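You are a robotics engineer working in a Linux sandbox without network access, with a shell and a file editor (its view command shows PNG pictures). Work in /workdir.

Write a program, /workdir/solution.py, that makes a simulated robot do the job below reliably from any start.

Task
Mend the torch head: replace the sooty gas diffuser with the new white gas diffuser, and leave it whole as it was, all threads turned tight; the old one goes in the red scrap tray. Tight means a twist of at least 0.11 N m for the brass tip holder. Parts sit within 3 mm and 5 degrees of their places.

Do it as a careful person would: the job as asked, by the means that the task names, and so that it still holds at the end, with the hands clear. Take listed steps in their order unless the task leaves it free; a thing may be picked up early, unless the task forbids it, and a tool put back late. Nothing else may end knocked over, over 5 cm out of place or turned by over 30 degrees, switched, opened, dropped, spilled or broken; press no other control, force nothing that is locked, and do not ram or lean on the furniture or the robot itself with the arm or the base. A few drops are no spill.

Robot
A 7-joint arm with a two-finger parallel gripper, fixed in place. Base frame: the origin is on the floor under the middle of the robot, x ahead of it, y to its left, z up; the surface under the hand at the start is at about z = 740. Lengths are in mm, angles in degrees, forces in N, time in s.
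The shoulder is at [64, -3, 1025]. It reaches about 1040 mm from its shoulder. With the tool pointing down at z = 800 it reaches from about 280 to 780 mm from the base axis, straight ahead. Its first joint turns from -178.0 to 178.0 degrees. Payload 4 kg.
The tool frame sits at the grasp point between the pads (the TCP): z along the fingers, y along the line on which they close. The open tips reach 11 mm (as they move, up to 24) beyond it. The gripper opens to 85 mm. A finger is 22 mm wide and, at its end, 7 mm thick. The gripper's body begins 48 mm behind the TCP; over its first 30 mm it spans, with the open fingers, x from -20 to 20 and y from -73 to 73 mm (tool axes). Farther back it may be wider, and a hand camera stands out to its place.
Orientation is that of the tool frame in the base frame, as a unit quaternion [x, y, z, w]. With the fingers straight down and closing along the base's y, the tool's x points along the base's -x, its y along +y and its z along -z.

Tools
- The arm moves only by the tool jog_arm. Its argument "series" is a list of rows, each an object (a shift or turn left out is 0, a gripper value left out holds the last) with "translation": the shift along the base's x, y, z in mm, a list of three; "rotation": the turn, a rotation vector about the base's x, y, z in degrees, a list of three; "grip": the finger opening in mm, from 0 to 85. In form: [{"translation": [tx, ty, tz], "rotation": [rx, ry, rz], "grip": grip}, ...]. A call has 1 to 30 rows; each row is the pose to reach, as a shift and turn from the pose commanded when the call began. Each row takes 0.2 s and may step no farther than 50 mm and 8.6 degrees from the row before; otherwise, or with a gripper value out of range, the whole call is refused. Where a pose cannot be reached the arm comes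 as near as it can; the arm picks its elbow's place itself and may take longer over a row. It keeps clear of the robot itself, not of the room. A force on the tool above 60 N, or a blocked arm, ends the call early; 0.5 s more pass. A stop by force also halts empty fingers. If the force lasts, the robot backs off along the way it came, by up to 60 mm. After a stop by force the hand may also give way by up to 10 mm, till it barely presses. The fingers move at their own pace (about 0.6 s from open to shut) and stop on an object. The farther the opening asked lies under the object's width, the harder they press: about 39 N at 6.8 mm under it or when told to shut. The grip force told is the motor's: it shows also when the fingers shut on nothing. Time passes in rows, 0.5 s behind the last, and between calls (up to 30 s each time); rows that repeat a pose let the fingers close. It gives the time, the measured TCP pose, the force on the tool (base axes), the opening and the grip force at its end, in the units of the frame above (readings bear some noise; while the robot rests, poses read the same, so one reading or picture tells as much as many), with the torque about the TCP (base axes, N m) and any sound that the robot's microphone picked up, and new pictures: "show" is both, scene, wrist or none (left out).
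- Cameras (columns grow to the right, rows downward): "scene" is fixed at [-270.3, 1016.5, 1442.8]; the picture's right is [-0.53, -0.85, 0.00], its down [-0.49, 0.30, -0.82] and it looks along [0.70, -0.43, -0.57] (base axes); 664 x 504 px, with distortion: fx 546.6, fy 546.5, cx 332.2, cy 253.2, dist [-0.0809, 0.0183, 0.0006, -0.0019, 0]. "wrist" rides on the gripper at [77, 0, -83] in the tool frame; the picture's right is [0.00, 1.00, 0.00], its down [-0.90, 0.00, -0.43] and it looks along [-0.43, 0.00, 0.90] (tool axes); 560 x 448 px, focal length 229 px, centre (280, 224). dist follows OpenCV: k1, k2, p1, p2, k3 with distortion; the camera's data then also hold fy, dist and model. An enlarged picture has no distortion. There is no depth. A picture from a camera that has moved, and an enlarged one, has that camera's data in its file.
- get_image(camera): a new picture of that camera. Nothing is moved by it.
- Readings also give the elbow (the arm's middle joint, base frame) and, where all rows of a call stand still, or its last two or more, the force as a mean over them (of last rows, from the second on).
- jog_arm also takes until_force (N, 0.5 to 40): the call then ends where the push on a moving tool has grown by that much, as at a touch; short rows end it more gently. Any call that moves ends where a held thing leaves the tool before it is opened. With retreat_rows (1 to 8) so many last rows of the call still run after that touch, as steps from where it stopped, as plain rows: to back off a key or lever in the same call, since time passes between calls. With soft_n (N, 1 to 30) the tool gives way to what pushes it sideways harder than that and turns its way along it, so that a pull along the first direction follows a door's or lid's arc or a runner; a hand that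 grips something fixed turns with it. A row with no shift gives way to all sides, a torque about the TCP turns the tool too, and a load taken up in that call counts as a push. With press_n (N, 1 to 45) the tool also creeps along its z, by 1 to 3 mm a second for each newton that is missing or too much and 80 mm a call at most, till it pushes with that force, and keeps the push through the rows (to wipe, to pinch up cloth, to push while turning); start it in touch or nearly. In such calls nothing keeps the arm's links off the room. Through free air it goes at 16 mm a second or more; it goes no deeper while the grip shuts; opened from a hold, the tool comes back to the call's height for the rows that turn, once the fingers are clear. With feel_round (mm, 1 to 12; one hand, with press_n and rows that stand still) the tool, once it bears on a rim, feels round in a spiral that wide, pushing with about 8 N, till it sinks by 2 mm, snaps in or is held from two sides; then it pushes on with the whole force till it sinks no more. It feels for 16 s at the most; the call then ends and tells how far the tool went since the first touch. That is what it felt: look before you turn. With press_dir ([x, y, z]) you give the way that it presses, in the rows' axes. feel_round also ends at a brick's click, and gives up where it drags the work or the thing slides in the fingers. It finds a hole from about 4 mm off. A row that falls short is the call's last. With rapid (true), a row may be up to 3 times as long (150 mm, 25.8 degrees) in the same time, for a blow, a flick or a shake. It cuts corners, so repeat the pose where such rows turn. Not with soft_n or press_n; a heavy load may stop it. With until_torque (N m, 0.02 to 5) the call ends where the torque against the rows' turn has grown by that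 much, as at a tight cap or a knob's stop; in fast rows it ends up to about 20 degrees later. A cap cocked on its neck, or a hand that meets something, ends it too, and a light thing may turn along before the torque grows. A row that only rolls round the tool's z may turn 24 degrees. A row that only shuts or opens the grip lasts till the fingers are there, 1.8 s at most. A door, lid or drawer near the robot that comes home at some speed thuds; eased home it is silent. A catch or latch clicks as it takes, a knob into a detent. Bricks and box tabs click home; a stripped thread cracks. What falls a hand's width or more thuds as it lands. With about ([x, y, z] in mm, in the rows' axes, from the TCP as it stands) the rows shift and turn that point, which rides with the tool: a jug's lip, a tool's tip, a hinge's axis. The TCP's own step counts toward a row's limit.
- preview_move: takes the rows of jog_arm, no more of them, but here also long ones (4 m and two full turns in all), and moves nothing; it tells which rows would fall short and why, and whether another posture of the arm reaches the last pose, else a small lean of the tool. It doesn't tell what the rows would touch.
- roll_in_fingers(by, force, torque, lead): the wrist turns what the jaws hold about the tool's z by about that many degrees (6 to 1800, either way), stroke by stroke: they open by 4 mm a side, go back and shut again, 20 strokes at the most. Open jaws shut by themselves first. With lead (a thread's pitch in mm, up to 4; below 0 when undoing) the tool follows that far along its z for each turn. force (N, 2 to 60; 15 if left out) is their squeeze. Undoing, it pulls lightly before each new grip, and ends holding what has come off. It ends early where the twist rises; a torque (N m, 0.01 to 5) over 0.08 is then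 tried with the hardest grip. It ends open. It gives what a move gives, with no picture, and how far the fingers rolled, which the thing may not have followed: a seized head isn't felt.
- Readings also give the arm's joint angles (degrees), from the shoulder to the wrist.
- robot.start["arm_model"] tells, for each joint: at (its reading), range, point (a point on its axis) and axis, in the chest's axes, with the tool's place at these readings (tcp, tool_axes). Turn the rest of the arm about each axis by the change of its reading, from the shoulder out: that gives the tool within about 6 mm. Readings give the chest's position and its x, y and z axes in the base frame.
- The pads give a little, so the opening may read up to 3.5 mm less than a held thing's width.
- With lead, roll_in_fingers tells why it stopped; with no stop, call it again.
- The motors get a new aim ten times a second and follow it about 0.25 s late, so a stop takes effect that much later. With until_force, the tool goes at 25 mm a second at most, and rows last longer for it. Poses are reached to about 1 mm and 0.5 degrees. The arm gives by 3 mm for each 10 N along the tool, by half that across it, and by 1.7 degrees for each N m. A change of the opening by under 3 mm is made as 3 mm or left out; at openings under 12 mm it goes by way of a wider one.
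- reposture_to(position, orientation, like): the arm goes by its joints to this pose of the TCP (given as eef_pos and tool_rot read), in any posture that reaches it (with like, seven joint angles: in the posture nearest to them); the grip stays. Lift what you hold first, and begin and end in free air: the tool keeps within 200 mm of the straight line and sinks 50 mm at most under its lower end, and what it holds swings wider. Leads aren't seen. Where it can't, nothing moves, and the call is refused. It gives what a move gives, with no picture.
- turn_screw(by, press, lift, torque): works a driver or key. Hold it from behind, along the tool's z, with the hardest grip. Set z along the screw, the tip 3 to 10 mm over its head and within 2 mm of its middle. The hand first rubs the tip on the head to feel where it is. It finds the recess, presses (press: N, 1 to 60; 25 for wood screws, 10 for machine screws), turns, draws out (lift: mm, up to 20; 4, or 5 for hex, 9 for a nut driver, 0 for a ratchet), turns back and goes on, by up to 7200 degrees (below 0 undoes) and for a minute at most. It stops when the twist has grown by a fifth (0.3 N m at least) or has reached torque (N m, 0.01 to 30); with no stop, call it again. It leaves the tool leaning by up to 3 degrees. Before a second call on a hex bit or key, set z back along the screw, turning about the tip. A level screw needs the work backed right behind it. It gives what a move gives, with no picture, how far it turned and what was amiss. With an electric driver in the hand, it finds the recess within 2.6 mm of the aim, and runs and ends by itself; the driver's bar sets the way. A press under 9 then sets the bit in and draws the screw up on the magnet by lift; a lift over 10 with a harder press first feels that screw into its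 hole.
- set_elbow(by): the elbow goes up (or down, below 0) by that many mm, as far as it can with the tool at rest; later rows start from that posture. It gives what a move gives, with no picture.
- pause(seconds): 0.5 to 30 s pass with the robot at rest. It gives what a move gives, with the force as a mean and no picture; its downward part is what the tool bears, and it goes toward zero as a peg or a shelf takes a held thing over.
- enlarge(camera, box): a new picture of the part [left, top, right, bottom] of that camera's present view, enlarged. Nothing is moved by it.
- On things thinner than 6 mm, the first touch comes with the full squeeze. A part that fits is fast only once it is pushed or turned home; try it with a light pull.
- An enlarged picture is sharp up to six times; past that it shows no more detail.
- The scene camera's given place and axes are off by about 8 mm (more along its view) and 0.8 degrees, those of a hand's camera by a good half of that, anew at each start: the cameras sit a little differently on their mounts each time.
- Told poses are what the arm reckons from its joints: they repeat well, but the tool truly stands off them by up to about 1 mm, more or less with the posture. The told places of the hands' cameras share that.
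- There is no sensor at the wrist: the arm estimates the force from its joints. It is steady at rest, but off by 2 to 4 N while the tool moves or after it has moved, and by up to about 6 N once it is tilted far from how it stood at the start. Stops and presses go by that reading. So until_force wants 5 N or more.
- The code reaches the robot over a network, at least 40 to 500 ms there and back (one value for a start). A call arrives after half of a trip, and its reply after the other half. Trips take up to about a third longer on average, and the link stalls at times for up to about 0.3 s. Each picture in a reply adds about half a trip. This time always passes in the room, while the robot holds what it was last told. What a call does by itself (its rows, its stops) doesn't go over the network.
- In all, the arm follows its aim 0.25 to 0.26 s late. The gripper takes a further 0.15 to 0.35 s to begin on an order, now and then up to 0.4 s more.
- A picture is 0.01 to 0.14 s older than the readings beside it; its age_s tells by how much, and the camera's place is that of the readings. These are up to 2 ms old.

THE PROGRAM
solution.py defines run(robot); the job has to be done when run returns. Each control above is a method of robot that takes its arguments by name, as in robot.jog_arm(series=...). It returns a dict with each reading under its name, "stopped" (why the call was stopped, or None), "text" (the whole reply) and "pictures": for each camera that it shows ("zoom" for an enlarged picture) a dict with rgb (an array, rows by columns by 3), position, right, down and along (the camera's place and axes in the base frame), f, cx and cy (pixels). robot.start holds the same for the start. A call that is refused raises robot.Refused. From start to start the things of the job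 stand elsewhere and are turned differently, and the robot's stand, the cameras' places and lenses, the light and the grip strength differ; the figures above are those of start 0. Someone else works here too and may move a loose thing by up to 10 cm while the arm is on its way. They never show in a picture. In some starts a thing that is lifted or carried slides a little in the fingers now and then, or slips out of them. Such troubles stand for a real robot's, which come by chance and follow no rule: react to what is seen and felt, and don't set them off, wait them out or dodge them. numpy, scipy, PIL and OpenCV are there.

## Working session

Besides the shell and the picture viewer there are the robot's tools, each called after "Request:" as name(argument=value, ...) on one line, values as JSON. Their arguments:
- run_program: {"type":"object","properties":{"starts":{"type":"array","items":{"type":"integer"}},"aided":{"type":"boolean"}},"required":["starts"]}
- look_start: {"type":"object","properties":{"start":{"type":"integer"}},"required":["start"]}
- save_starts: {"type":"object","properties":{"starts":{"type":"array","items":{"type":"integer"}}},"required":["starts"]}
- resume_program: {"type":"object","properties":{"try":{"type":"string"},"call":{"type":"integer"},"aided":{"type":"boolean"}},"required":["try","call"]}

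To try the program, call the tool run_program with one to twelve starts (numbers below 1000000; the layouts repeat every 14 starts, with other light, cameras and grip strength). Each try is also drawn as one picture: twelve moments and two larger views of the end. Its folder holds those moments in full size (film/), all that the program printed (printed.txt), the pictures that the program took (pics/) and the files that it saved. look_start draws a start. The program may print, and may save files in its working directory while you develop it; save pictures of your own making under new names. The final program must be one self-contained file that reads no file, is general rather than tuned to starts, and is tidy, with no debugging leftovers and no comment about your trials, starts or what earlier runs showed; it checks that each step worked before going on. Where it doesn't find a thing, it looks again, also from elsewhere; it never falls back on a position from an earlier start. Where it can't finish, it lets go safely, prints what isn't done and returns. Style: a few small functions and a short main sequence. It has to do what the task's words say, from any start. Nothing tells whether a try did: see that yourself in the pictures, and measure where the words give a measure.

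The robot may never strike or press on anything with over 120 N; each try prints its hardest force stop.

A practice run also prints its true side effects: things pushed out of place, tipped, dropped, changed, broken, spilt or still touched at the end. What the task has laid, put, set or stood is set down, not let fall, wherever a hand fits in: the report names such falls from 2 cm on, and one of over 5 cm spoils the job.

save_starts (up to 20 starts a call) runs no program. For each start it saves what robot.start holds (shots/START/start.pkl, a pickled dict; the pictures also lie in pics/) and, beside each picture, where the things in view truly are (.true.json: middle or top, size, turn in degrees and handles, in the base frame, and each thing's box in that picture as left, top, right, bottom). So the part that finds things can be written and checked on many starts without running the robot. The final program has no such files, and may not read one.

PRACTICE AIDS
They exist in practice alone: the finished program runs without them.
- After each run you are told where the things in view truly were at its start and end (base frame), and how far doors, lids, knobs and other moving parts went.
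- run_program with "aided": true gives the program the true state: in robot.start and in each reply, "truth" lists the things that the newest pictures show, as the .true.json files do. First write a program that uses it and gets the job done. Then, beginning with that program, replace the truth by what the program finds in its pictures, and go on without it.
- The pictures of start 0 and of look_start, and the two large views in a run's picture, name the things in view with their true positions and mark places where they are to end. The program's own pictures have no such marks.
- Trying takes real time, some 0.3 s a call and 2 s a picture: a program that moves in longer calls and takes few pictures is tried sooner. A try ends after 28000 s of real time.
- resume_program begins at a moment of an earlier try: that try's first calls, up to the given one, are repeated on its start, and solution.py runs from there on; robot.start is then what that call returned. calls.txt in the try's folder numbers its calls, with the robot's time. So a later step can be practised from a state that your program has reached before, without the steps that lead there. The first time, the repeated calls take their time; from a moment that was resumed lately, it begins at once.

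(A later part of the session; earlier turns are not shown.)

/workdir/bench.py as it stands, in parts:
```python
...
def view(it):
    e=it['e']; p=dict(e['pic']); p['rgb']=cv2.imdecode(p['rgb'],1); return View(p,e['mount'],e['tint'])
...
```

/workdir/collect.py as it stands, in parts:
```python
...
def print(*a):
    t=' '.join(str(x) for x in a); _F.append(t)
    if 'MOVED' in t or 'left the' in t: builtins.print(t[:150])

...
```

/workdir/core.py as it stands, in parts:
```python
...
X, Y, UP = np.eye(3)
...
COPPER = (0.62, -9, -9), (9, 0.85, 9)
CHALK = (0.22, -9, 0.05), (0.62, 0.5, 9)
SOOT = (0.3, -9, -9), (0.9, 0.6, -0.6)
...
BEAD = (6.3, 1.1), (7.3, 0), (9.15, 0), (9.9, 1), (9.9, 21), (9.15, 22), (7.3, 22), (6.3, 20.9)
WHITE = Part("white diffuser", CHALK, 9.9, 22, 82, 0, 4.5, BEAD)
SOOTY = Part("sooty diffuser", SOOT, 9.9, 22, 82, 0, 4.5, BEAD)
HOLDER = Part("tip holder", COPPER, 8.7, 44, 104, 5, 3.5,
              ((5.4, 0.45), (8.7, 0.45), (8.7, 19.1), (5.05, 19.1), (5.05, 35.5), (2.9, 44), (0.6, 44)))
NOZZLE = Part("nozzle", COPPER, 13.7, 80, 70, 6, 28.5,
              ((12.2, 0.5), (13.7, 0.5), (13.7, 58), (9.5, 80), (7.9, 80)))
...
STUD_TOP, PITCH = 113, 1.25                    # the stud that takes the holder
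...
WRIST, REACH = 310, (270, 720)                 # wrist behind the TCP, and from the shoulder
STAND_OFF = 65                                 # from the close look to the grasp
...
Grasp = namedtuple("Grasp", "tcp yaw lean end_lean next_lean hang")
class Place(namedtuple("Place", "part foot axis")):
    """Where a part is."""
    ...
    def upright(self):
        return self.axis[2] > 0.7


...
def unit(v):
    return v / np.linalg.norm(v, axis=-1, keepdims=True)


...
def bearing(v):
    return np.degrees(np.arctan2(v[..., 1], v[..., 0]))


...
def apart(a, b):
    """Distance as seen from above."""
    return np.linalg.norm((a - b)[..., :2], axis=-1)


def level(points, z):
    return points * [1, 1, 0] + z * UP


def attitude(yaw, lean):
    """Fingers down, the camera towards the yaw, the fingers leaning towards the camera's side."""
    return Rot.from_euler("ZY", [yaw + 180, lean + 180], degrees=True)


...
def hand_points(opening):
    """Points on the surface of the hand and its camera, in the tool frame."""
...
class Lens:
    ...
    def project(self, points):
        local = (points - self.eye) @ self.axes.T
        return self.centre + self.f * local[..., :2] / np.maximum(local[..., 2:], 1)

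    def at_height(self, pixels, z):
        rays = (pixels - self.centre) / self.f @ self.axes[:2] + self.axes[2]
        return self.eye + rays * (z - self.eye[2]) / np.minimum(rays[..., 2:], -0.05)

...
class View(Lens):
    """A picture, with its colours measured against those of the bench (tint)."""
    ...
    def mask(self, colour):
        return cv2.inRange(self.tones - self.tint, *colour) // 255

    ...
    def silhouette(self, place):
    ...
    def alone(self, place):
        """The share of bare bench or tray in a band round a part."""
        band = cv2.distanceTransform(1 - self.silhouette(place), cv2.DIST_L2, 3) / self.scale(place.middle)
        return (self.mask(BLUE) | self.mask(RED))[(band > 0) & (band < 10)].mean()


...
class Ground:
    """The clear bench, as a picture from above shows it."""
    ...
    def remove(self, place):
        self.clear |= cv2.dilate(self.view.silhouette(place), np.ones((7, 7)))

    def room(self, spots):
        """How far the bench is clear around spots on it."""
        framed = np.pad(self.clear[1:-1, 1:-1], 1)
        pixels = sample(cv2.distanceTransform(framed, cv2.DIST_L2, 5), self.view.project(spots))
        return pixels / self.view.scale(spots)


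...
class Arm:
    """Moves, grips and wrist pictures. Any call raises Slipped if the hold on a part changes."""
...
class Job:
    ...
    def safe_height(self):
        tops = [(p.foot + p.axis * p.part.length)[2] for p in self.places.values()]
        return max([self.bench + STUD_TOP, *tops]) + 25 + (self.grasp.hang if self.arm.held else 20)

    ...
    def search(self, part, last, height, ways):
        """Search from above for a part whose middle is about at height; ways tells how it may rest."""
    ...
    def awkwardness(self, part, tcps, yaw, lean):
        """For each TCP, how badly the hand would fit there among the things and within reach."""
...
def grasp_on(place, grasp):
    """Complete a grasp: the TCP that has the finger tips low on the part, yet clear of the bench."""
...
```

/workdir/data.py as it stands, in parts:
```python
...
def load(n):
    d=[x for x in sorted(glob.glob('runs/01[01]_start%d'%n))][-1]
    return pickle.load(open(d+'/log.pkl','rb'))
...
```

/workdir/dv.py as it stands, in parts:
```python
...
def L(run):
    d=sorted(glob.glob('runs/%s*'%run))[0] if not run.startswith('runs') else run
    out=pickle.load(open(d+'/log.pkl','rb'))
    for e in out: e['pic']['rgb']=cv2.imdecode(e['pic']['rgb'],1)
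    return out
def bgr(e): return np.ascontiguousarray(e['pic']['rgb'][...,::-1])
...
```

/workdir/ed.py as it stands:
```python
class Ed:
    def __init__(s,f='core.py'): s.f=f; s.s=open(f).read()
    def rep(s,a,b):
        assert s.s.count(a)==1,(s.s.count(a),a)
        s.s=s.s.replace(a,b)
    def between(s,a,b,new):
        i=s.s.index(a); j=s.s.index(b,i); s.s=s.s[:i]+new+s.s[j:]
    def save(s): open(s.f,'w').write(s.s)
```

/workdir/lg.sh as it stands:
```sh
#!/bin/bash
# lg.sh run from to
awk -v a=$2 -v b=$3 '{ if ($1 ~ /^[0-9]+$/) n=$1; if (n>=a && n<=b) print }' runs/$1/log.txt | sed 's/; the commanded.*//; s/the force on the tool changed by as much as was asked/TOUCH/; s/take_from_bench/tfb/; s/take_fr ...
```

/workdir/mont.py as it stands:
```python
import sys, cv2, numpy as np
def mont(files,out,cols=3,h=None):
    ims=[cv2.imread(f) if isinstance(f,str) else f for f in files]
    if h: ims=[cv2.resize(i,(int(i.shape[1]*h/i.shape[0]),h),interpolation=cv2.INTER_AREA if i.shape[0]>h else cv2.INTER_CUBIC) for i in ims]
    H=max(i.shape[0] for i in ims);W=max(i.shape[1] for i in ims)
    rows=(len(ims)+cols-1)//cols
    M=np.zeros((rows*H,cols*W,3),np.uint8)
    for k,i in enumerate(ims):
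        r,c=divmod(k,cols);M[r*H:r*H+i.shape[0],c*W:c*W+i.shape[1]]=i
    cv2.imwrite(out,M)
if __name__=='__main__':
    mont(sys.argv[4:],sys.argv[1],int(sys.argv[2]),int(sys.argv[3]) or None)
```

```bash
cd /workdir && ./lg.sh 027_start55 200 224 200 | sed 's/ F \[[^]]*\]//'; ./lg.sh 027_start49 156 220 200 | sed 's/ F \[[^]]*\]//; s/ J \[[^]]*\]//' | grep -v "survey\|zoom"; cat dv.py | head -30
```

```text
200  678.9  581 park/let_go/grip 1 [298.6, 398.6, 767.4] yaw 80 lean -0 w 41.2 J [48, 44, -16, 102, 19, 37, 4] 
201  681.5  583 survey/travel/rise/shift 9 [298.5, 398.5, 934.2] yaw 80 lean -0 w 41.2 J [44, 29, -23, 92, 12, 62, 10] 
202  683.0  585 survey/travel/move 4 [290.3, 385.8, 1040.9] yaw 59 lean -0 w 41.2 J [46, 21, -19, 82, 7, 78, -6] 
204 locate/search/zoom enlarge pic 56
     fit [0.73, 0.4, 0.63] nozzle [301.7 396.7 754.8] ax [0.17 0.98 0.  ] err [ 0.7 -0.3  0.8] tilt 90
  LOCATE 204 nozzle [301.7 396.7 754.8] ax [0.17 0.98 0.  ] err [ 0.7 -0.3  0.8] tilt 90
   grasp [302. 396. 767.] [80, 0, 0, -35, 26]
205  686.4  594 tfb/grip 1 [290.5, 385.7, 1040.6] yaw 59 lean -0 w 60.5 J [46, 21, -19, 82, 7, 78, -6] 
206  687.8  597 tfb/travel/move 4 [301.7, 396.7, 934.0] yaw 80 lean 0 w 60.5 J [44, 29, -22, 92, 12, 61, 10] 
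207  692.6  600 tfb/shift 3 [301.4, 395.7, 832.0] yaw 80 lean 0 w 60.5 J [46, 37, -20, 100, 16, 45, 7] 
208 tfb/zoom enlarge pic 57
     fit [0.73, 0.73] nozzle [302.  397.4 754.8] ax [0.18 0.98 0.  ] err [1.  0.4 0.8] tilt 90
209  694.6  603 tfb/grip 1 [301.4, 395.4, 832.4] yaw 80 lean 0 w 41.2 J [46, 37, -20, 100, 16, 45, 7] 
210  695.7  604 tfb/move 2 [302.0, 397.3, 831.6] yaw 80 lean -0 w 41.2 J [46, 38, -19, 99, 16, 46, 7] 
211  699.1  607 tfb/shift 13 [302.3, 396.9, 767.4] yaw 80 lean -0 w 41.2 J [48, 44, -16, 102, 19, 37, 4] 
212  700.6  609 tfb/close_on/grip 1 [302.6, 396.9, 767.7] yaw 80 lean -0 w 26.4 J [48, 44, -16, 102, 19, 37, 4] 
213  702.1  611 tfb/close_on/shift 4 [302.0, 397.5, 783.0] yaw 80 lean -0 w 26.4 J [47, 43, -17, 101, 19, 39, 5] 
   spot [302. 398. 767.] 80
214  704.6  615 park/travel/rise/shift 8 [301.6, 396.8, 940.5] yaw 80 lean -0 w 26.4 J [44, 29, -23, 91, 12, 63, 10] 
215  705.7  616 park/travel/move 2 [302.7, 397.6, 940.1] yaw 80 lean 0 w 26.4 J [43, 29, -23, 92, 12, 62, 11] 
216  712.5  624 park/lower/shift 4 [302.5, 397.7, 786.4] yaw 80 lean 0 w 26.4 J [47, 42, -18, 102, 19, 39, 6] 
217  714.9  626 park/lower/shift 14 [303.0, 397.2, 767.9] yaw 80 lean 0 w 26.4 J [48, 44, -16, 102, 20, 36, 5] ['stopped in row 9: TOUCH
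218  716.2  628 park/let_go/grip 1 [302.1, 397.2, 767.8] yaw 80 lean 0 w 41.6 J [48, 44, -16, 102, 20, 36, 5] 
219  718.7  629 survey/travel/rise/shift 9 [302.5, 398.0, 934.6] yaw 80 lean 0 w 41.6 J [43, 29, -23, 92, 12, 61, 11] 
220  720.2  630 survey/travel/move 4 [295.2, 384.1, 1040.7] yaw 58 lean -0 w 41.6 J [45, 22, -19, 82, 7, 78, -6] 
222 locate/search/zoom enlarge pic 59
     fit [0.74, 0.42, 0.53] nozzle [302.5 397.4 754.8] ax [0.16 0.99 0.  ] err [ 0.5 -0.6  1.8] tilt 90
  LOCATE 222 nozzle [302.5 397.4 754.8] ax [0.16 0.99 0.  ] err [ 0.5 -0.6  1.8] tilt 90
   grasp [302. 397. 767.] [81, 0, 0, -35, 26]
223  723.6  634 tfb/grip 1 [295.2, 384.2, 1040.4] yaw 59 lean -0 w 60.8 J [45, 22, -19, 82, 7, 78, -6] 
224  725.1  635 tfb/travel/move 4 [302.1, 396.6, 934.3] yaw 81 lean 0 w 60.8 J [43, 29, -23, 92, 13, 61, 11] 
     fit [0.51, 0.5, 0.42] tip holder [471.8 374.7 749.2] ax [-0.89  0.45  0.  ] err [-107.2  310.7    0.2] tilt 90
  LOCATE 158 tip holder [471.8 374.7 749.2] ax [-0.89  0.45  0.  ] err [-107.2  310.7    0.2] tilt 90
   grasp [466. 378. 765.] [333, 55, -35, 0, 29]
159  486.1  381 tfb/grip 1 [460.8, 363.6, 1040.2] yaw 42 lean -0 w 59.9 
160  489.6  383 tfb/travel/move 13 [418.1, 401.4, 898.9] yaw -27 lean 55 w 59.9 
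161  494.2  385 tfb/shift 3 [417.7, 402.6, 802.6] yaw -27 lean 55 w 59.9 
     fit [0.22, 0.22] None
  MISS bench 162 tip holder
     fit [0.52, 0.51, 0.4] tip holder [472.6 376.7 754.7] ax [-0.88  0.48  0.  ] err [-106.4  312.7    5.7] tilt 90
  LOCATE 168 tip holder [472.6 376.7 754.7] ax [-0.88  0.48  0.  ] err [-106.4  312.7    5.7] tilt 90
   grasp [469. 379. 774.] [151, -35, 55, 0, 26]
169  509.4  397 tfb/grip 1 [460.8, 364.2, 1040.1] yaw 42 lean -0 w 59.9 
170  513.4  399 tfb/travel/move 16 [436.3, 397.2, 898.9] yaw 152 lean -35 w 59.9 
171  517.2  400 tfb/shift 2 [436.3, 396.3, 827.1] yaw 151 lean -35 w 59.9 
     fit [0.17, 0.16] None
  MISS bench 172 tip holder
     fit [0.52, 0.49, 0.46] tip holder [472.4 375.7 754.6] ax [-0.89  0.46  0.  ] err [-106.6  311.7    5.6] tilt 90
  LOCATE 176 tip holder [472.4 375.7 754.6] ax [-0.89  0.46  0.  ] err [-106.6  311.7    5.6] tilt 90
   grasp [479. 372. 772.] [333, 0, 0, 55, 26]
177  526.6  409 tfb/grip 1 [461.5, 367.1, 1040.2] yaw 43 lean 0 w 59.9 
178  529.6  410 tfb/travel/move 11 [478.8, 371.6, 898.6] yaw -28 lean -0 w 59.9 
179  532.8  412 tfb/shift 2 [478.4, 372.3, 837.1] yaw -28 lean -0 w 59.9 
     fit [0.3, 0.3] None
  MISS bench 180 tip holder
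     fit [0.52, 0.5, 0.47] tip holder [472.1 375.9 749.2] ax [-0.87  0.49  0.  ] err [-106.9  311.9    0.2] tilt 90
     fit [0.38, 0.35, 0.34] None
     fit [0.33, 0.34, 0.35] None
     fit [0.37, 0.39, 0.36] None
     fit [0.45, 0.34, 0.39] None
     fit [0.47, 0.4, 0.33] tip holder [475.6 381.3 749.2] ax [-0.86  0.5   0.  ] err [-103.4  317.3    0.2] tilt 90
     fit [0.38, 0.36, 0.35] None
     fit [0.31, 0.35, 0.3] None
     fit [0.3, 0.46, 0.29] None
     fit [0.41, 0.41, 0.44] None
     fit [0.66, 0.47, 0.59] tip holder [579.8  62.8 749.2] ax [0.88 0.48 0.  ] err [ 0.8 -1.2  0.2] tilt 90
  LOCATE 199 tip holder [579.8  62.8 749.2] ax [0.88 0.48 0.  ] err [ 0.8 -1.2  0.2] tilt 90
   grasp [573.  59. 766.] [29, 0, 0, -35, 26]
200  560.2  444 tfb/grip 1 [580.0, 75.6, 1041.2] yaw 9 lean 0 w 59.9 
201  562.0  445 tfb/travel/move 5 [572.9, 59.1, 898.1] yaw 29 lean -1 w 59.9 
202  565.4  447 tfb/shift 2 [573.5, 59.8, 831.8] yaw 29 lean -1 w 59.9 
     fit [0.59, 0.59] tip holder [579.8  63.4 749.2] ax [0.88 0.48 0.  ] err [ 0.8 -0.6  0.2] tilt 90
204  567.6  449 tfb/grip 1 [573.7, 59.7, 832.3] yaw 29 lean -0 w 31.3 
205  568.8  450 tfb/move 2 [573.6, 59.7, 831.4] yaw 29 lean -0 w 31.3 
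206  572.2  452 tfb/shift 13 [573.1, 59.9, 766.1] yaw 29 lean 0 w 31.3 
207  573.6  454 tfb/close_on/grip 1 [573.1, 59.9, 766.1] yaw 29 lean 0 w 17.3 
208  575.4  456 tfb/close_on/shift 5 [572.5, 59.8, 782.3] yaw 29 lean 0 w 17.3 
   spot [572.  60. 766.] 320
209  577.7  460 park/travel/rise/shift 7 [572.7, 59.7, 904.3] yaw 29 lean 0 w 17.3 
210  580.5  463 park/travel/move 10 [572.4, 59.8, 904.6] yaw -40 lean 0 w 17.3 
211  586.0  471 park/lower/shift 3 [572.6, 59.4, 786.4] yaw -40 lean 0 w 17.3 
212  588.5  473 park/lower/shift 14 [572.4, 60.0, 766.1] yaw -40 lean 0 w 17.3 ['stopped in row 9: TOUCH
213  589.8  474 park/let_go/grip 1 [572.4, 60.0, 766.1] yaw -40 lean 0 w 30.8 
     fit [0.72, 0.48, 0.62] tip holder [579.7  55.5 749.2] ax [ 0.77 -0.64  0.  ] err [ 0.7 -8.5  0.2] tilt 90
  LOCATE 217 tip holder [579.7  55.5 749.2] ax [ 0.77 -0.64  0.  ] err [ 0.7 -8.5  0.2] tilt 90
   grasp [574.  60. 766.] [-40, 0, 0, -35, 26]
218  597.6  481 tfb/grip 1 [557.9, 58.1, 1039.3] yaw 7 lean -0 w 59.9 
219  599.8  482 tfb/travel/move 7 [573.6, 60.4, 898.7] yaw -40 lean -0 w 59.9 
220  603.2  484 tfb/shift 2 [574.2, 60.5, 831.5] yaw -40 lean -0 w 59.9 
import pickle,glob,cv2,numpy as np
from mont import mont
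def L(run):
    d=sorted(glob.glob('runs/%s*'%run))[0] if not run.startswith('runs') else run
    out=pickle.load(open(d+'/log.pkl','rb'))
    for e in out: e['pic']['rgb']=cv2.imdecode(e['pic']['rgb'],1)
    return out
def bgr(e): return np.ascontiguousarray(e['pic']['rgb'][...,::-1])
if __name__=='__main__':
    import sys
    l=L(sys.argv[1]); ix=[int(a) for a in sys.argv[2:]]
    mont([bgr(l[i]) for i in ix],'v/a.png',min(4,len(ix)),320 if len(ix)>2 else 448)
```

```bash
cd /workdir && cat > /tmp/c.py <<'EOF'
import sys; sys.path.insert(0,'/workdir')
import pickle,cv2,numpy as np, core
from core import *
from dv import L
np.set_printoptions(suppress=True,linewidth=200,precision=1)
def go(run,call,part,mid,ax,torch):
    l=L(run); e=[x for x in l if x['cam']=='wrist' and x['n']<=call][-1]
    v=View(e['pic'],e['mount'])
    j=Job.__new__(Job); j.arm=Arm.__new__(Arm); j.arm.shoulder=np.array([64,-3,1025.]); j.arm.held=None; j.bench=e['bench']; j.torch=np.array([*torch,j.bench])
    ax=np.array(ax); p=Place(part,np.array(mid)-ax*part.length/2,ax); j.places={part:p}; j.misses=[]
    j.ground=Ground(v); j.ground.remove(p)
    top=bearing(ax)
    for yaw,lean in ((top,0),(top,-35),(top+180,55),(top+180,0)):
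        g=grasp_on(p,Grasp(None,yaw,lean,lean,0,None)); rot=attitude(yaw,lean); pts=g.tcp+rot.apply(hand_points(part.opening))
        cr=np.clip(1-j.ground.room(level(pts,j.bench)[None])[0]/10,0,1)*np.exp((j.bench-pts[:,2])/35)/3
        sp=[np.linalg.norm(t-rot.apply(b*UP)-j.arm.shoulder) for t in (g.tcp,level(g.tcp,j.safe_height()+30)) for b in (WRIST,WRIST+STAND_OFF)]
        print(round(yaw),lean,'cost %.1f'%j.awkwardness(part,g.tcp[None],yaw,lean)[0],'crowd %.1f'%cr.sum(),np.array(sp))
    return np.hstack([v.rgb[...,::-1],np.dstack([j.ground.clear*255]*3)])
a=go('027_start55',204,NOZZLE,[301.7,396.7,754.8],[0.17,0.98,0],(431,467))
b=go('027_start49',217,HOLDER,[579.7,55.5,749.2],[0.77,-0.64,0],(396,502))
cv2.imwrite('v/a.png',np.vstack([a,b]))
EOF
python3 /tmp/c.py
```

```text
80 0 cost 0.0 crowd 0.0 [467.4 479.1 511.5 541.9]
80 -35 cost 0.1 crowd 0.0 [644.8 682.8 663.9 712.9]
260 55 cost 1001.0 crowd 0.2 [726.1 774.7 726.2 782.6]
260 0 cost 0.8 crowd 0.0 [467.4 479.1 511.5 541.9]
-40 0 cost 0.1 crowd 0.0 [516.4 526.9 556.4 584.5]
-40 -35 cost 1000.1 crowd 0.0 [658.1 690.9 676.6 720.5]
140 55 cost 1000.7 crowd 0.1 [729.2 771.9 729.1 779.7]
140 0 cost 0.5 crowd 0.0 [516.4 526.9 556.4 584.5]
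```

View /workdir/v/a.png

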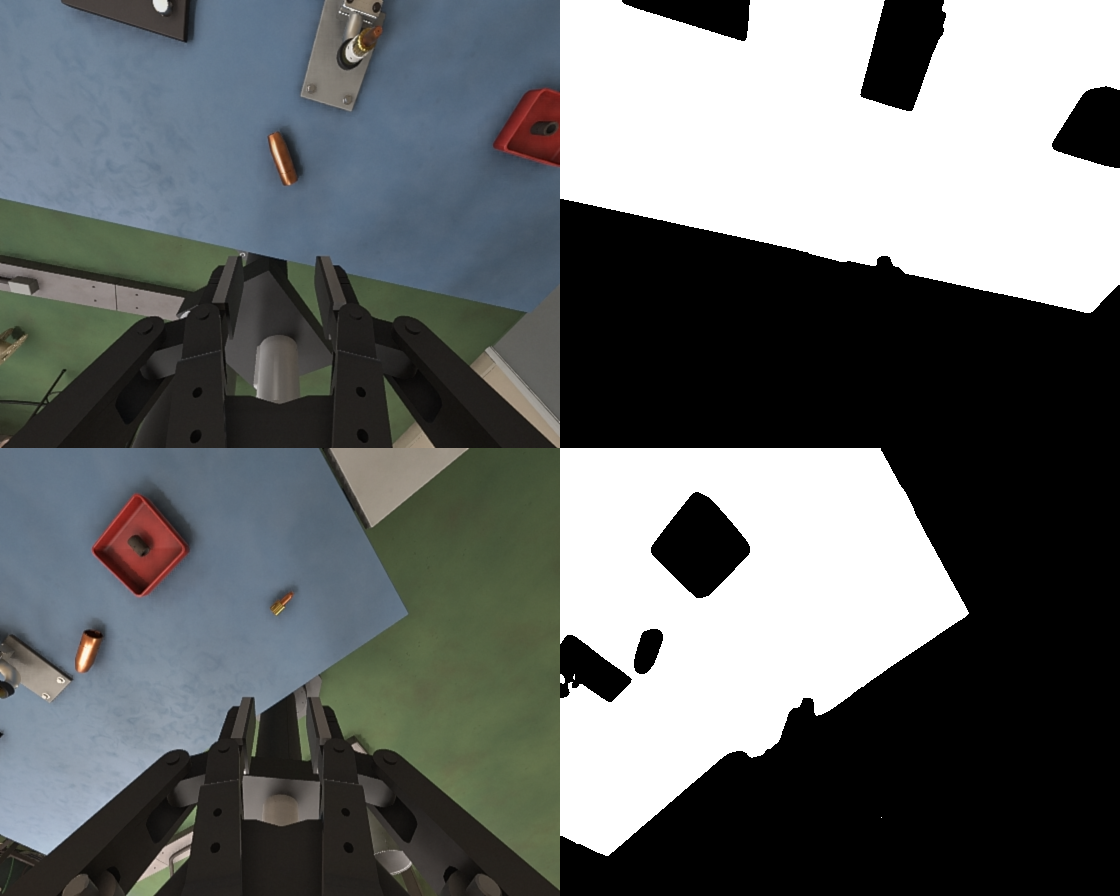

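```bash
cd /workdir && cat > /tmp/e.py <<'EOF'
from ed import Ed
e=Ed()
e.between('    def credible(self','    def search(self','''    def posts(self, part):
        """Foot and height of the torch head and of the other parts that stand upright."""
        others = [(p.foot, p.part.length) for p in self.places.values() if p.upright and p.part != part]
        return [] if self.torch is None else [(self.torch, STUD_TOP), *others]

    def credible(self, view, place):
        """A post can pass for a part behind it, the torch's neck or handle for a lying diffuser."""
        for foot, length in self.posts(place.part):
            heights = foot[2] + length * np.linspace(0.2, 1, 5)[:, None]
            if apart(view.at_height(view.project(place.middle), heights), foot).min() < 12:
                return False
        return place.upright or place.part.profile != BEAD or view.alone(place) > 0.58

''')
e.rep('''        posts = [(p.foot, p.part.length) for p in self.places.values() if p.upright and p.part != part]
        for foot, length in [(self.torch, STUD_TOP), *posts]:
''','''        for foot, length in self.posts(part):
''')
e.rep('''        cost += (turn / 180) ** 2 + np.maximum(REACH[0] + 60 - spans.min(0), 0) / 30
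        return cost + 1000 * ((spans.min(0) < REACH[0]) | (spans.max(0) > REACH[1]) | (turn > 160 - abs(lean)))
''','''        spare = np.minimum(spans.min(0) - REACH[0], 2 * (REACH[1] - spans.max(0)))
        cost += (turn / 180) ** 2 + np.maximum(60 - spare, 0) / 35
        return cost + 1000 * ((spare < 0) | (turn > 160 - abs(lean)))
''')
e.rep('''            top = bearing(place.axis)
''','''            top, relaid = bearing(place.axis), bool(self.grasp and self.grasp.next_lean)
''')
e.rep('later, 2.5 + abs(lean) / 20)','later, 2.5 + 4 * relaid + abs(lean) / 20)')
e.save()
EOF
python3 /tmp/e.py && (cat core.py dev.py drops.py; echo "MODE='near'; SHARE=0.35; SEED=2") > solution.py
```

```text
(no output)
```

Request:
run_program(starts=[57,58,59,60,61,62,63,64,65,66], aided=true)

```text
start 57: the program ran to its end; ended at 190 s after 118 calls; force stops 0; side effects: none; picture: runs/028_start57/film.png
truly, at the start (base frame, mm): white gas diffuser middle [366.0, 445.0, 751.0], turned -120.0 degrees; copper gas nozzle middle [431.0, 467.0, 850.0], turned 45.0 degrees; red scrap tray top [665.0, 233.0, 743.0], turned -45.0 degrees
truly, at the end (base frame, mm): white gas diffuser middle [366.0, 445.0, 751.0], turned -120.0 degrees; copper gas nozzle middle [432.0, 464.0, 860.0], turned 48.0 degrees; red scrap tray top [665.0, 233.0, 743.0], turned -45.0 degrees; red scrap tray middle [665.0, 233.0, 752.0], turned -45.0 degrees
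  SLIP at call 42 [430.1, 472.4, 966.2] 0.0 ['park', 'rise']
Stopped: the nozzle is nowhere to be seen. Not done: pull off the nozzle; unscrew the tip holder; put the sooty diffuser in the tray; fit the white diffuser; screw the tip holder tight; push the nozzle home.
calls 115 pics 72 cpu 50 real 197

start 58: the program ran to its end; ended at 593 s after 217 calls; force stops 0; side effects: none; picture: runs/028_start58/film.png
truly, at the start (base frame, mm): white gas diffuser middle [628.0, 78.0, 751.0], turned 138.0 degrees; copper gas nozzle middle [535.0, -125.0, 850.0], turned 0.0 degrees; red scrap tray top [535.0, -455.0, 743.0], turned -90.0 degrees
truly, at the end (base frame, mm): brass tip holder middle [535.0, -125.0, 866.0], turned -162.0 degrees; copper gas nozzle middle [535.0, -125.0, 850.0], turned 10.0 degrees; sooty gas diffuser middle [536.0, -456.0, 755.0], turned 15.0 degrees; red scrap tray top [535.0, -455.0, 743.0], turned -90.0 degrees; peg block middle [535.0, 155.0, 753.0], turned 90.0 degrees; red scrap tray middle [535.0, -455.0, 752.0], turned -90.0 degrees
  SLIP at call 104 [623.8, 85.9, 906.8] 0.0 ['feel_on', 'rise']
  SLIP at call 142 [493.8, -180.2, 905.9] 0.0 ['feel_on', 'move']
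  SLIP at call 156 [460.5, -226.5, 893.8] 0.0 ['feel_on', 'rise']
  seated True nozzl -0.7 0.2 true tilt 0
The torch head is mended.
calls 214 pics 59 cpu 28 real 452

start 59: the program ran to its end; ended at 177 s after 140 calls; force stops 1, the hardest at 65 N; side effects: none; picture: runs/028_start59/film.png
truly, at the start (base frame, mm): white gas diffuser middle [504.0, 40.0, 751.0], turned -44.0 degrees; copper gas nozzle middle [585.0, 25.0, 850.0], turned 0.0 degrees; red scrap tray top [585.0, -305.0, 743.0], turned -90.0 degrees
truly, at the end (base frame, mm): white gas diffuser middle [504.0, 40.0, 751.0], turned -44.0 degrees; brass tip holder middle [585.0, 25.0, 866.0], turned 0.0 degrees; copper gas nozzle middle [585.0, 25.0, 850.0], turned -2.0 degrees; red scrap tray top [585.0, -305.0, 743.0], turned -90.0 degrees; red scrap tray middle [585.0, -305.0, 752.0], turned -90.0 degrees
  SLIP at call 43 [579.6, 29.9, 966.7] 0.0 ['park', 'rise']
  MOVE failed 86 [-1. -2. -4.] 
  MOVE failed 92 [-0.  2. -3.] stopped in row 2: the force on
Stopped: the sooty diffuser is out of reach. Not done: put the sooty diffuser in the tray; fit the white diffuser; screw the tip holder tight; push the nozzle home.
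calls 137 pics 87 cpu 59 real 226

start 60: the program ran to its end; ended at 622 s after 223 calls; force stops 0; side effects: none; picture: runs/028_start60/film.png
truly, at the start (base frame, mm): white gas diffuser middle [407.0, 469.0, 751.0], turned 160.0 degrees; copper gas nozzle middle [502.0, 396.0, 850.0], turned 45.0 degrees; red scrap tray top [735.0, 162.0, 743.0], turned -45.0 degrees
truly, at the end (base frame, mm): brass tip holder middle [502.0, 396.0, 866.0], turned 90.0 degrees; copper gas nozzle middle [502.0, 396.0, 850.0], turned 25.0 degrees; sooty gas diffuser middle [732.0, 169.0, 755.0], turned 65.0 degrees; red scrap tray top [735.0, 162.0, 743.0], turned -45.0 degrees; peg block middle [304.0, 594.0, 753.0], turned 135.0 degrees; red scrap tray middle [735.0, 162.0, 752.0], turned -45.0 degrees
  SLIP at call 61 [504.5, 395.8, 905.5] 0.0 ['park', 'rise']
  114 tip h [  97 -100   14] top -113 [68, 0, 0, 55]
  132 tip h [  91 -256    9] top -136 [46, 55, -35, 0]
  SLIP at call 187 [562.7, 262.5, 964.8] 0.0 ['feel_on', 'rise']
  seated True nozzl 0.3 0.5 true tilt 0
The torch head is mended.
calls 217 pics 60 cpu 30 real 457

start 61: the program ran to its end; ended at 177 s after 110 calls; force stops 0; side effects: none; picture: runs/028_start61/film.png
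truly, at the start (base frame, mm): white gas diffuser middle [166.0, 713.0, 751.0], turned -148.0 degrees; copper gas nozzle middle [467.0, 502.0, 850.0], turned 45.0 degrees; red scrap tray top [700.0, 269.0, 743.0], turned -45.0 degrees
truly, at the end (base frame, mm): white gas diffuser middle [166.0, 713.0, 751.0], turned -148.0 degrees; copper gas nozzle middle [467.0, 504.0, 860.0], turned 36.0 degrees; red scrap tray top [700.0, 269.0, 743.0], turned -45.0 degrees; red scrap tray middle [700.0, 269.0, 752.0], turned -45.0 degrees
  SLIP at call 41 [465.9, 497.0, 966.1] 0.0 ['park', 'rise']
Stopped: the nozzle is nowhere to be seen. Not done: pull off the nozzle; unscrew the tip holder; put the sooty diffuser in the tray; fit the white diffuser; screw the tip holder tight; push the nozzle home.
calls 107 pics 66 cpu 45 real 177

start 62: the program ran to its end; ended at 731 s after 240 calls; force stops 0; side effects: none; picture: runs/028_start62/film.png
truly, at the start (base frame, mm): white gas diffuser middle [368.0, 636.0, 751.0], turned 10.0 degrees; copper gas nozzle middle [431.0, 467.0, 850.0], turned 45.0 degrees; red scrap tray top [665.0, 233.0, 743.0], turned -45.0 degrees; peg block middle [233.0, 665.0, 753.0], turned 135.0 degrees
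truly, at the end (base frame, mm): brass tip holder middle [431.0, 467.0, 866.0], turned -66.0 degrees; copper gas nozzle middle [432.0, 467.0, 850.0], turned 38.0 degrees; sooty gas diffuser middle [667.0, 234.0, 755.0], turned 38.0 degrees; red scrap tray top [665.0, 233.0, 743.0], turned -45.0 degrees; peg block middle [233.0, 665.0, 753.0], turned 135.0 degrees; red scrap tray middle [665.0, 233.0, 752.0], turned -45.0 degrees
  92 white [-63 168  11] up [26, 20, 20, 0]
  SLIP at call 142 [253.7, 413.8, 906.6] 0.0 ['feel_on', 'rise']
  146 tip h [-157   -4    9] top 2 [2, 0, 0, -35]
  164 tip h [-168   -5    9] top 56 [54, -35, 55, 0]
  seated True nozzl -0.7 0.1 true tilt 0
The torch head is mended.
calls 237 pics 60 cpu 29 real 538

start 63: the program ran to its end; ended at 764 s after 252 calls; force stops 0; side effects: none; picture: runs/028_start63/film.png
truly, at the start (base frame, mm): white gas diffuser middle [234.0, 764.0, 751.0], turned -108.0 degrees; copper gas nozzle middle [396.0, 502.0, 850.0], turned 45.0 degrees; red scrap tray top [629.0, 269.0, 743.0], turned -45.0 degrees; peg block middle [198.0, 700.0, 753.0], turned 135.0 degrees
truly, at the end (base frame, mm): brass tip holder middle [396.0, 502.0, 866.0], turned 28.0 degrees; copper gas nozzle middle [396.0, 502.0, 850.0], turned 29.0 degrees; sooty gas diffuser middle [625.0, 265.0, 753.0], turned -46.0 degrees; red scrap tray top [629.0, 269.0, 743.0], turned -45.0 degrees; peg block middle [198.0, 700.0, 753.0], turned 135.0 degrees; red scrap tray middle [629.0, 269.0, 752.0], turned -45.0 degrees; leaflet middle [422.0, 907.0, 873.0], turned -26.0 degrees
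  SLIP at call 60 [393.0, 502.7, 965.9] 0.0 ['park', 'rise']
  SLIP at call 112 [395.1, 495.2, 907.0] 0.0 ['scrap', 'rise']
  128 sooty [ -15 -218   16] top 46 [45, 0, 0, -35]
  153 white [-163  263   11] up [-2, 20, 20, 0]
  seated True nozzl 0.4 0.1 true tilt 0
The torch head is mended.
calls 245 pics 82 cpu 44 real 564

start 64: the program ran to its end; ended at 732 s after 221 calls; force stops 0; side effects: none; picture: runs/028_start64/film.png
truly, at the start (base frame, mm): white gas diffuser middle [667.0, 99.0, 751.0], turned 90.0 degrees; copper gas nozzle middle [585.0, -125.0, 850.0], turned 0.0 degrees; red scrap tray top [585.0, -455.0, 743.0], turned -90.0 degrees
truly, at the end (base frame, mm): brass tip holder middle [585.0, -125.0, 866.0], turned 7.0 degrees; copper gas nozzle middle [585.0, -125.0, 850.0], turned 8.0 degrees; sooty gas diffuser middle [578.0, -450.0, 754.0], turned 89.0 degrees; red scrap tray top [585.0, -455.0, 743.0], turned -90.0 degrees; peg block middle [585.0, 155.0, 753.0], turned 90.0 degrees; red scrap tray middle [585.0, -455.0, 752.0], turned -90.0 degrees
  SLIP at call 90 [589.8, -126.9, 906.5] 0.0 ['scrap', 'rise']
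  100 sooty [ 110 -121   10] top -62 [-62, 25, 25, -35]
  SLIP at call 155 [584.7, -124.5, 905.2] 10.0 ['feel_on', 'rise']
  SLIP at call 156 [585.2, -122.9, 943.5] 0.0 ['park', 'rise']
  seated False tip h 4.5 0.1 true tilt 0
  ROLL 166 -1800 it turns too hard, or the strokes slip, at about 0.32 N m
  seated True nozzl -0.1 0.1 true tilt 0
The torch head is mended.
calls 214 pics 64 cpu 35 real 546

start 65: the program ran to its end; ended at 630 s after 203 calls; force stops 0; side effects: none; picture: runs/028_start65/film.png
truly, at the start (base frame, mm): white gas diffuser middle [149.0, 672.0, 751.0], turned -113.0 degrees; copper gas nozzle middle [431.0, 467.0, 850.0], turned 45.0 degrees; red scrap tray top [665.0, 233.0, 743.0], turned -45.0 degrees; red scrap tray middle [665.0, 233.0, 752.0], turned -45.0 degrees
truly, at the end (base frame, mm): brass tip holder middle [431.0, 467.0, 866.0], turned 18.0 degrees; copper gas nozzle middle [431.0, 467.0, 850.0], turned 38.0 degrees; sooty gas diffuser middle [665.0, 234.0, 755.0], turned 37.0 degrees; red scrap tray top [665.0, 233.0, 743.0], turned -45.0 degrees; peg block middle [233.0, 665.0, 753.0], turned 135.0 degrees; red scrap tray middle [665.0, 233.0, 752.0], turned -45.0 degrees
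  92 white [-282  204   11] up [-23, 20, 20, 0]
  SLIP at call 121 [136.6, 571.1, 907.7] 0.0 ['feel_on', 'rise']
  seated True nozzl -0.5 0.4 true tilt 1
The torch head is mended.
calls 200 pics 54 cpu 25 real 486

start 66: the program ran to its end; ended at 613 s after 184 calls; force stops 0; side effects: none; picture: runs/028_start66/film.png
truly, at the start (base frame, mm): white gas diffuser middle [617.0, 343.0, 751.0], turned 101.0 degrees; copper gas nozzle middle [585.0, -75.0, 850.0], turned 0.0 degrees; red scrap tray top [585.0, -405.0, 743.0], turned -90.0 degrees
truly, at the end (base frame, mm): brass tip holder middle [585.0, -75.0, 866.0], turned 165.0 degrees; copper gas nozzle middle [585.0, -75.0, 850.0], turned -5.0 degrees; sooty gas diffuser middle [586.0, -405.0, 755.0], turned 4.0 degrees; red scrap tray top [585.0, -405.0, 743.0], turned -90.0 degrees; peg block middle [585.0, 205.0, 753.0], turned 90.0 degrees; red scrap tray middle [585.0, -405.0, 752.0], turned -90.0 degrees
  SLIP at call 83 [586.1, -75.6, 907.8] 0.0 ['scrap', 'rise']
  seated True nozzl -0.8 0.3 true tilt 0
The torch head is mended.
calls 181 pics 51 cpu 23 real 454
```

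```bash
cd /workdir && f() { ./lg.sh $1 $2 $3 190 | sed 's/ F \[[^]]*\]//; s/ J \[[^]]*\]//' | grep -v "zoom\|alone"; }; f 028_start57 42 50; f 028_start61 41 49; f 028_start59 43 100 | grep -v "None"; python3 - <<'EOF'
from dv import *
ims=[]
for r,a,b in (('028_start57',43,49),('028_start61',42,48),('028_start59',44,50)):
    l=L(r); es=[e for e in l if a<=e['n']<=b and 'inspect_torch' in e['who']][:2]
    for e in es:
        ims.append(bgr(e)); print(r,e['n'],[(t['centre'],t['tilt']) for t in e['truth'] if 'nozzle' in t['name'] and 'centre' in t])
mont(ims,'v/a.png',3,340)
EOF
```

```text
 42   73.0   63 rise/shift/inject 0 [430.1, 472.4, 966.2] yaw 51 lean -0 w 0.0 
  SLIP at call 42 [430.1, 472.4, 966.2] 0.0 ['park', 'rise']
 43   76.7   65 after_slip 0 [430.1, 472.4, 966.2] yaw 51 lean -0 w 0.0 
 44   79.9   67 inspect_torch/travel/move 12 [431.7, 466.7, 933.7] yaw 131 lean -0 w 0.0 
 46   83.5   69 inspect_torch/travel/move 12 [431.1, 466.6, 934.3] yaw 51 lean 0 w 0.0 
     insp [0.3] None
 48   86.2   72 survey/travel/move 4 [412.0, 448.7, 1041.9] yaw 52 lean 3 w 0.0 
     fit [0.38, 0.32, 0.36] None
 41   72.0   58 rise/shift/inject 0 [465.9, 497.0, 966.1] yaw 51 lean -0 w 0.0 
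  SLIP at call 41 [465.9, 497.0, 966.1] 0.0 ['park', 'rise']
 42   75.8   60 after_slip 0 [465.9, 497.0, 966.1] yaw 51 lean -0 w 0.0 
 43   78.9   62 inspect_torch/travel/move 12 [468.1, 502.3, 933.9] yaw 131 lean 0 w 0.0 
 45   82.4   65 inspect_torch/travel/move 12 [467.5, 502.1, 932.9] yaw 51 lean 0 w 0.0 
     insp [0.35] None
 47   85.2   67 survey/travel/move 5 [420.5, 441.1, 1040.7] yaw 51 lean 11 w 0.0 
     fit [0.5, 0.38, 0.36] nozzle [470.9 516.1 780.4] ax [0. 0. 1.] err [  3.9  12.1 -79.6] tilt 3
 43   66.0   61 rise/shift/inject 0 [579.6, 29.9, 966.7] yaw 3 lean 0 w 0.0 
  SLIP at call 43 [579.6, 29.9, 966.7] 0.0 ['park', 'rise']
 44   69.5   63 after_slip 0 [579.6, 29.9, 966.7] yaw 3 lean 0 w 0.0 
 45   72.5   65 inspect_torch/travel/move 12 [584.6, 24.5, 935.1] yaw 82 lean -0 w 0.0 
 47   75.6   68 inspect_torch/travel/move 12 [584.4, 24.3, 935.0] yaw 3 lean -0 w 0.0 
 49   77.7   70 survey/travel/move 4 [563.5, 29.0, 1042.0] yaw 3 lean 0 w 0.0 
 54   82.6   80 survey/travel/move 4 [599.4, -69.7, 1041.2] yaw -7 lean -0 w 0.0 
 58   87.6   88 survey/travel/move 7 [610.7, 146.9, 1041.9] yaw 15 lean 40 w 0.0 
     fit [0.54, 0.45, 0.32] nozzle [885.3 238.9 755.6] ax [-0.19  0.98  0.  ] err [ 298.3  214.9 -104.4] tilt 4
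  LOCATE 60 nozzle [885.3 238.9 755.6] ax [-0.19  0.98  0.  ] err [ 298.3  214.9 -104.4] tilt 4
 61   92.1   94 inspect_torch/travel/move 12 [584.7, 23.5, 944.0] yaw 83 lean -0 w 0.0 
 63   95.2   96 inspect_torch/travel/move 12 [584.4, 24.6, 942.6] yaw 3 lean -0 w 0.0 
 65   97.6   99 survey/travel/move 4 [569.6, 23.8, 1042.2] yaw 3 lean 0 w 0.0 
     fit [0.43, 0.48, 0.4] tip holder [554.8   7.4 750.6] ax [-0.02  1.    0.  ] err [ -30.2  -17.6 -115.4] tilt 0
 71  103.3  109 survey/travel/move 4 [606.6, -89.0, 1041.1] yaw -9 lean 0 w 0.0 
 78  111.2  122 survey/travel/move 8 [610.8, 144.3, 1042.2] yaw 14 lean 40 w 0.0 
     fit [0.5, 0.47, 0.3] tip holder [905.8 447.4 754. ] ax [-0.62  0.79  0.  ] err [ 320.8  422.4 -112. ] tilt 0
  LOCATE 81 tip holder [905.8 447.4 754. ] ax [-0.62  0.79  0.  ] err [ 320.8  422.4 -112. ] tilt 0
 82  116.1  129 inspect_torch/travel/move 12 [586.5, 28.3, 918.3] yaw 83 lean 1 w 0.0 
 83  117.1  130 inspect_torch/travel/move 2 [585.7, 26.2, 914.0] yaw 83 lean 0 w 0.0 ['heard: snap']
 84  118.0  132 inspect_torch/travel/move 2 [585.6, 26.0, 913.9] yaw 83 lean 0 w 0.0 
 85  119.0  133 inspect_torch/travel/move 2 [585.7, 25.9, 913.9] yaw 83 lean 0 w 0.0 
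 86  120.0  134 inspect_torch/travel/move 2 [585.4, 26.0, 913.8] yaw 82 lean 0 w 0.0 
 88  123.0  138 inspect_torch/travel/move 12 [584.7, 17.8, 913.7] yaw 3 lean 0 w 0.0 
 89  124.0  140 inspect_torch/travel/move 2 [584.4, 22.8, 913.1] yaw 3 lean 0 w 0.0 
 90  125.0  141 inspect_torch/travel/move 2 [584.7, 22.8, 913.0] yaw 3 lean -0 w 0.0 
 91  125.9  142 inspect_torch/travel/move 2 [584.7, 22.7, 913.0] yaw 2 lean 0 w 0.0 
 92  126.8  143 inspect_torch/travel/move 2 [584.9, 22.7, 913.3] yaw 3 lean -0 w 0.0 ['stops so far: 1, the hardest at 65 N', 'stopped i
 94  129.6  148 survey/travel/move 5 [570.3, 24.3, 1041.1] yaw 2 lean 0 w 0.0 ['stops so far: 1, the hardest at 65 N']
     fit [0.48, 0.34, 0.34] sooty diffuser [639.4  11.5 751.8] ax [ 1.   -0.01  0.  ] err [ 54.4 -13.5 -81.2] tilt 0
     fit [0.71, 0.33, 0.31] sooty diffuser [503.2  40.2 752.9] ax [0. 0. 1.] err [-81.8  15.2 -80.1] tilt 0
     fit [0.37, 0.37, 0.48] sooty diffuser [617.2  14.9 751.8] ax [-1.  0.  0.] err [ 32.2 -10.1 -81.2] tilt 0
028_start57 45 [([432.0, 464.0, 860.0], 4)]
028_start57 47 [([432.0, 464.0, 860.0], 4)]
028_start61 44 [([467.0, 504.0, 860.0], 3)]
028_start61 46 [([467.0, 504.0, 860.0], 3)]
028_start59 46 [([587.0, 24.0, 860.0], 4)]
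028_start59 48 [([587.0, 24.0, 860.0], 4)]
```

View /workdir/v/a.png

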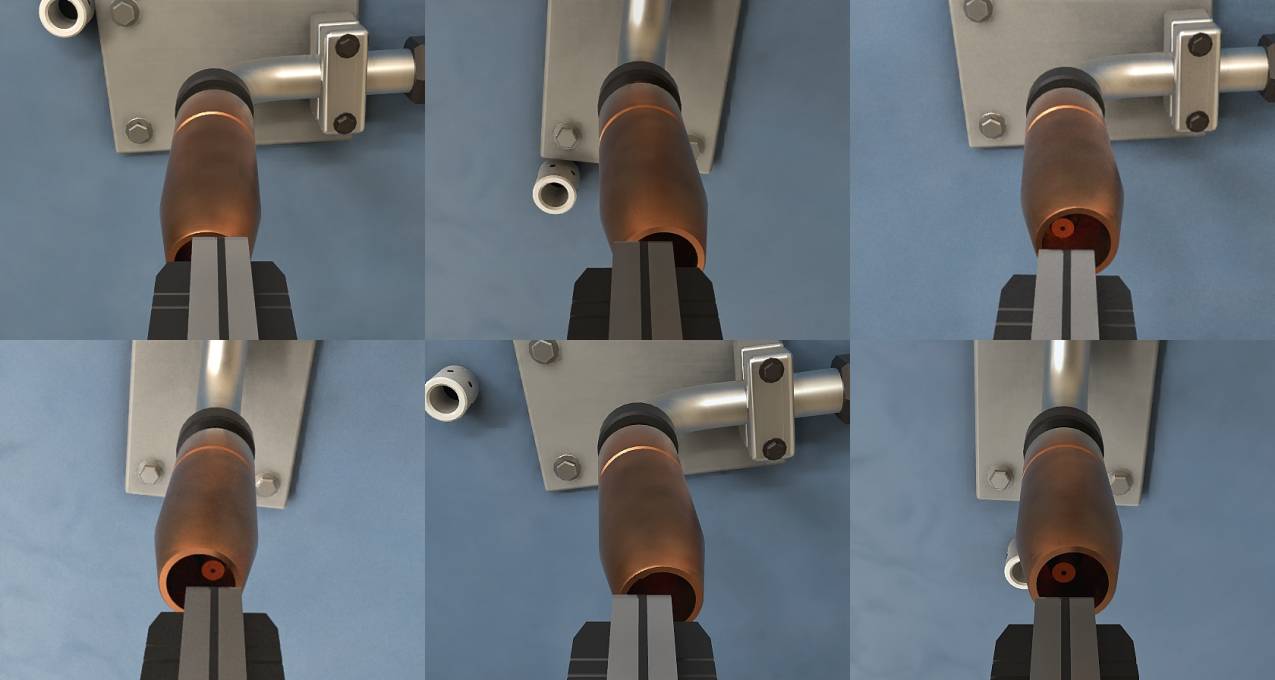

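```bash
cd /workdir && cat > /tmp/d.py <<'EOF'
import sys; sys.path.insert(0,'/workdir')
import os; os.environ['OMP_NUM_THREADS']='1'; os.environ['OPENBLAS_NUM_THREADS']='1'
import pickle,glob,cv2,numpy as np, core, multiprocessing as mp
from core import *
cv2.setNumThreads(1)
N={'nozzle':'copper gas nozzle','tip holder':'brass tip holder','white diffuser':'white gas diffuser','sooty diffuser':'sooty gas diffuser'}
P={p.name:p for p in (NOZZLE,HOLDER,SOOTY,WHITE)}
import re
def run(d):
    log=pickle.load(open(d+'/log.pkl','rb')); out=[]; pic=None
    for l in open(d+'/log.txt'):
        m=re.search(r'enlarge pic (\d+)',l)
        if m: pic=int(m.group(1)); who=l
        m=re.match(r'\s+fit \[(.*?)\] (\w+ ?\w*?) \[(.*?)\] ax \[(.*?)\] err \[(.*?)\] tilt (\d+)',l)
        if m and 'find_torch' not in who and 'search' in who:
            fit=max(map(float,m.group(1).split(','))); part=P[m.group(2).strip()]; mid,ax,err=(np.array(m.group(i).split(),float) for i in (3,4,5))
            e=log[pic]; p=dict(e['pic']); p['rgb']=cv2.imdecode(p['rgb'],1); v=View(p,e['mount'],e['tint'])
            pl=Place(part,mid-unit(ax)*part.length/2,unit(ax)); s=v.silhouette(pl)>0
            out.append((part.name,bool(np.linalg.norm(err[:2])<6 and abs(err[2])<15),bool(pl.upright),fit,float(v.alone(pl)),*[float(v.mask(c)[s].mean()) for c in (COPPER,CHALK,SOOT)],d[5:],pic))
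    return out
if __name__=='__main__':
    with mp.Pool(2) as Q: R=sum(Q.map(run,sorted(glob.glob('runs/02[3478]_*'))),[])
    pickle.dump(R,open('/tmp/R.pkl','wb'))
    for n in P:
        for up in (True,False):
            for true in (True,False):
                r=[x for x in R if x[:3]==(n,true,up)]
                if not r: continue
                a=np.array([x[3:8] for x in r])
                print('%-15s %-5s %-5s n %3d'%(n,'up' if up else 'lying',true,len(r)),' '.join('%s %.2f/%.2f/%.2f'%(k,*np.percentile(a[:,i],[0,50,100])) for i,k in enumerate(('fit','alone','cop','chalk','soot'))))
    print([ (x[0][:5],x[2],x[3],round(x[4],2),x[8],x[9]) for x in R if x[1] and x[4]<0.7])
    print([ (x[0][:5],x[2],x[3],round(x[4],2),x[8],x[9]) for x in R if not x[1] and x[4]>0.5])
EOF
python3 /tmp/d.py
```

```text
nozzle          up    True  n  73 fit 0.59/0.64/0.68 alone 1.00/1.00/1.00 cop 0.26/0.27/0.35 chalk 0.00/0.00/0.01 soot 0.17/0.36/0.61
nozzle          up    False n   3 fit 0.50/0.53/0.58 alone 0.00/0.00/0.01 cop 0.46/0.58/0.74 chalk 0.03/0.05/0.14 soot 0.19/0.28/0.29
nozzle          lying True  n  31 fit 0.46/0.73/0.75 alone 0.77/0.99/1.00 cop 0.75/0.84/0.88 chalk 0.00/0.06/0.13 soot 0.01/0.09/0.13
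nozzle          lying False n   1 fit 0.54/0.54/0.54 alone 0.00/0.00/0.00 cop 0.29/0.29/0.29 chalk 0.33/0.33/0.33 soot 0.02/0.02/0.02
tip holder      up    True  n  73 fit 0.70/0.72/0.73 alone 0.98/1.00/1.00 cop 0.57/0.61/0.69 chalk 0.01/0.04/0.08 soot 0.10/0.21/0.28
tip holder      up    False n   2 fit 0.70/0.70/0.71 alone 1.00/1.00/1.00 cop 0.63/0.65/0.67 chalk 0.02/0.02/0.03 soot 0.25/0.26/0.27
tip holder      lying True  n  31 fit 0.60/0.68/0.75 alone 0.48/0.98/1.00 cop 0.74/0.88/0.93 chalk 0.00/0.02/0.16 soot 0.05/0.08/0.15
tip holder      lying False n  19 fit 0.47/0.52/0.73 alone 0.00/0.48/0.99 cop 0.27/0.99/1.00 chalk 0.00/0.00/0.40 soot 0.00/0.03/0.09
sooty diffuser  up    True  n  36 fit 0.61/0.65/0.68 alone 0.72/0.99/1.00 cop 0.00/0.16/0.26 chalk 0.00/0.00/0.00 soot 0.48/0.59/0.92
sooty diffuser  up    False n   2 fit 0.71/0.71/0.72 alone 0.99/1.00/1.00 cop 0.00/0.00/0.00 chalk 0.32/0.36/0.40 soot 0.15/0.17/0.20
sooty diffuser  lying True  n   9 fit 0.51/0.56/0.64 alone 0.90/0.97/0.98 cop 0.00/0.20/0.31 chalk 0.00/0.00/0.00 soot 0.37/0.73/0.91
sooty diffuser  lying False n  11 fit 0.46/0.48/0.54 alone 0.01/0.45/0.99 cop 0.00/0.01/0.87 chalk 0.00/0.00/0.14 soot 0.19/0.45/0.73
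white diffuser  up    True  n 108 fit 0.63/0.67/0.71 alone 0.77/1.00/1.00 cop 0.00/0.00/0.01 chalk 0.32/0.54/0.66 soot 0.04/0.15/0.27
white diffuser  lying True  n   6 fit 0.56/0.58/0.60 alone 0.95/0.96/0.98 cop 0.00/0.00/0.00 chalk 0.75/0.79/0.91 soot 0.01/0.02/0.02
white diffuser  lying False n  16 fit 0.45/0.51/0.63 alone 0.10/0.32/0.53 cop 0.00/0.00/0.03 chalk 0.20/0.70/1.00 soot 0.00/0.00/0.08
[('tip h', False, 0.69, 0.48, '027_start44', 27)]
[('tip h', False, 0.72, 0.99, '027_start49', 76), ('tip h', False, 0.73, 0.99, '027_start49', 79), ('tip h', False, 0.72, 0.99, '027_start49', 82), ('tip h', False, 0.72, 0.99, '027_start49', 85), ('tip h', False, 0.72, 0.99, '027_start49', 88), ('tip h', False, 0.72, 0.99, '027_start49', 91), ('white', False, 0.54, 0.53, '027_start50', 21), ('sooty', False, 0.53, 0.99, '027_start56', 37), ('tip h', True, 0.7, 1.0, '028_start58', 47), ('tip h', True, 0.71, 1.0, '028_start58', 50), ('sooty', True, 0.71, 1.0, '028_start59', 54), ('sooty', True, 0.72, 0.99, '028_start59', 85), ('sooty', False, 0.46, 0.59, '028_start59', 86), ('sooty', False, 0.49, 0.52, '028_start60', 34), ('white', False, 0.45, 0.5, '028_start63', 32), ('sooty', False, 0.47, 0.56, '028_start63', 50), ('sooty', False, 0.46, 0.55, '028_start63', 54), ('white', False, 0.54, 0.52, '028_start64', 20)]
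```

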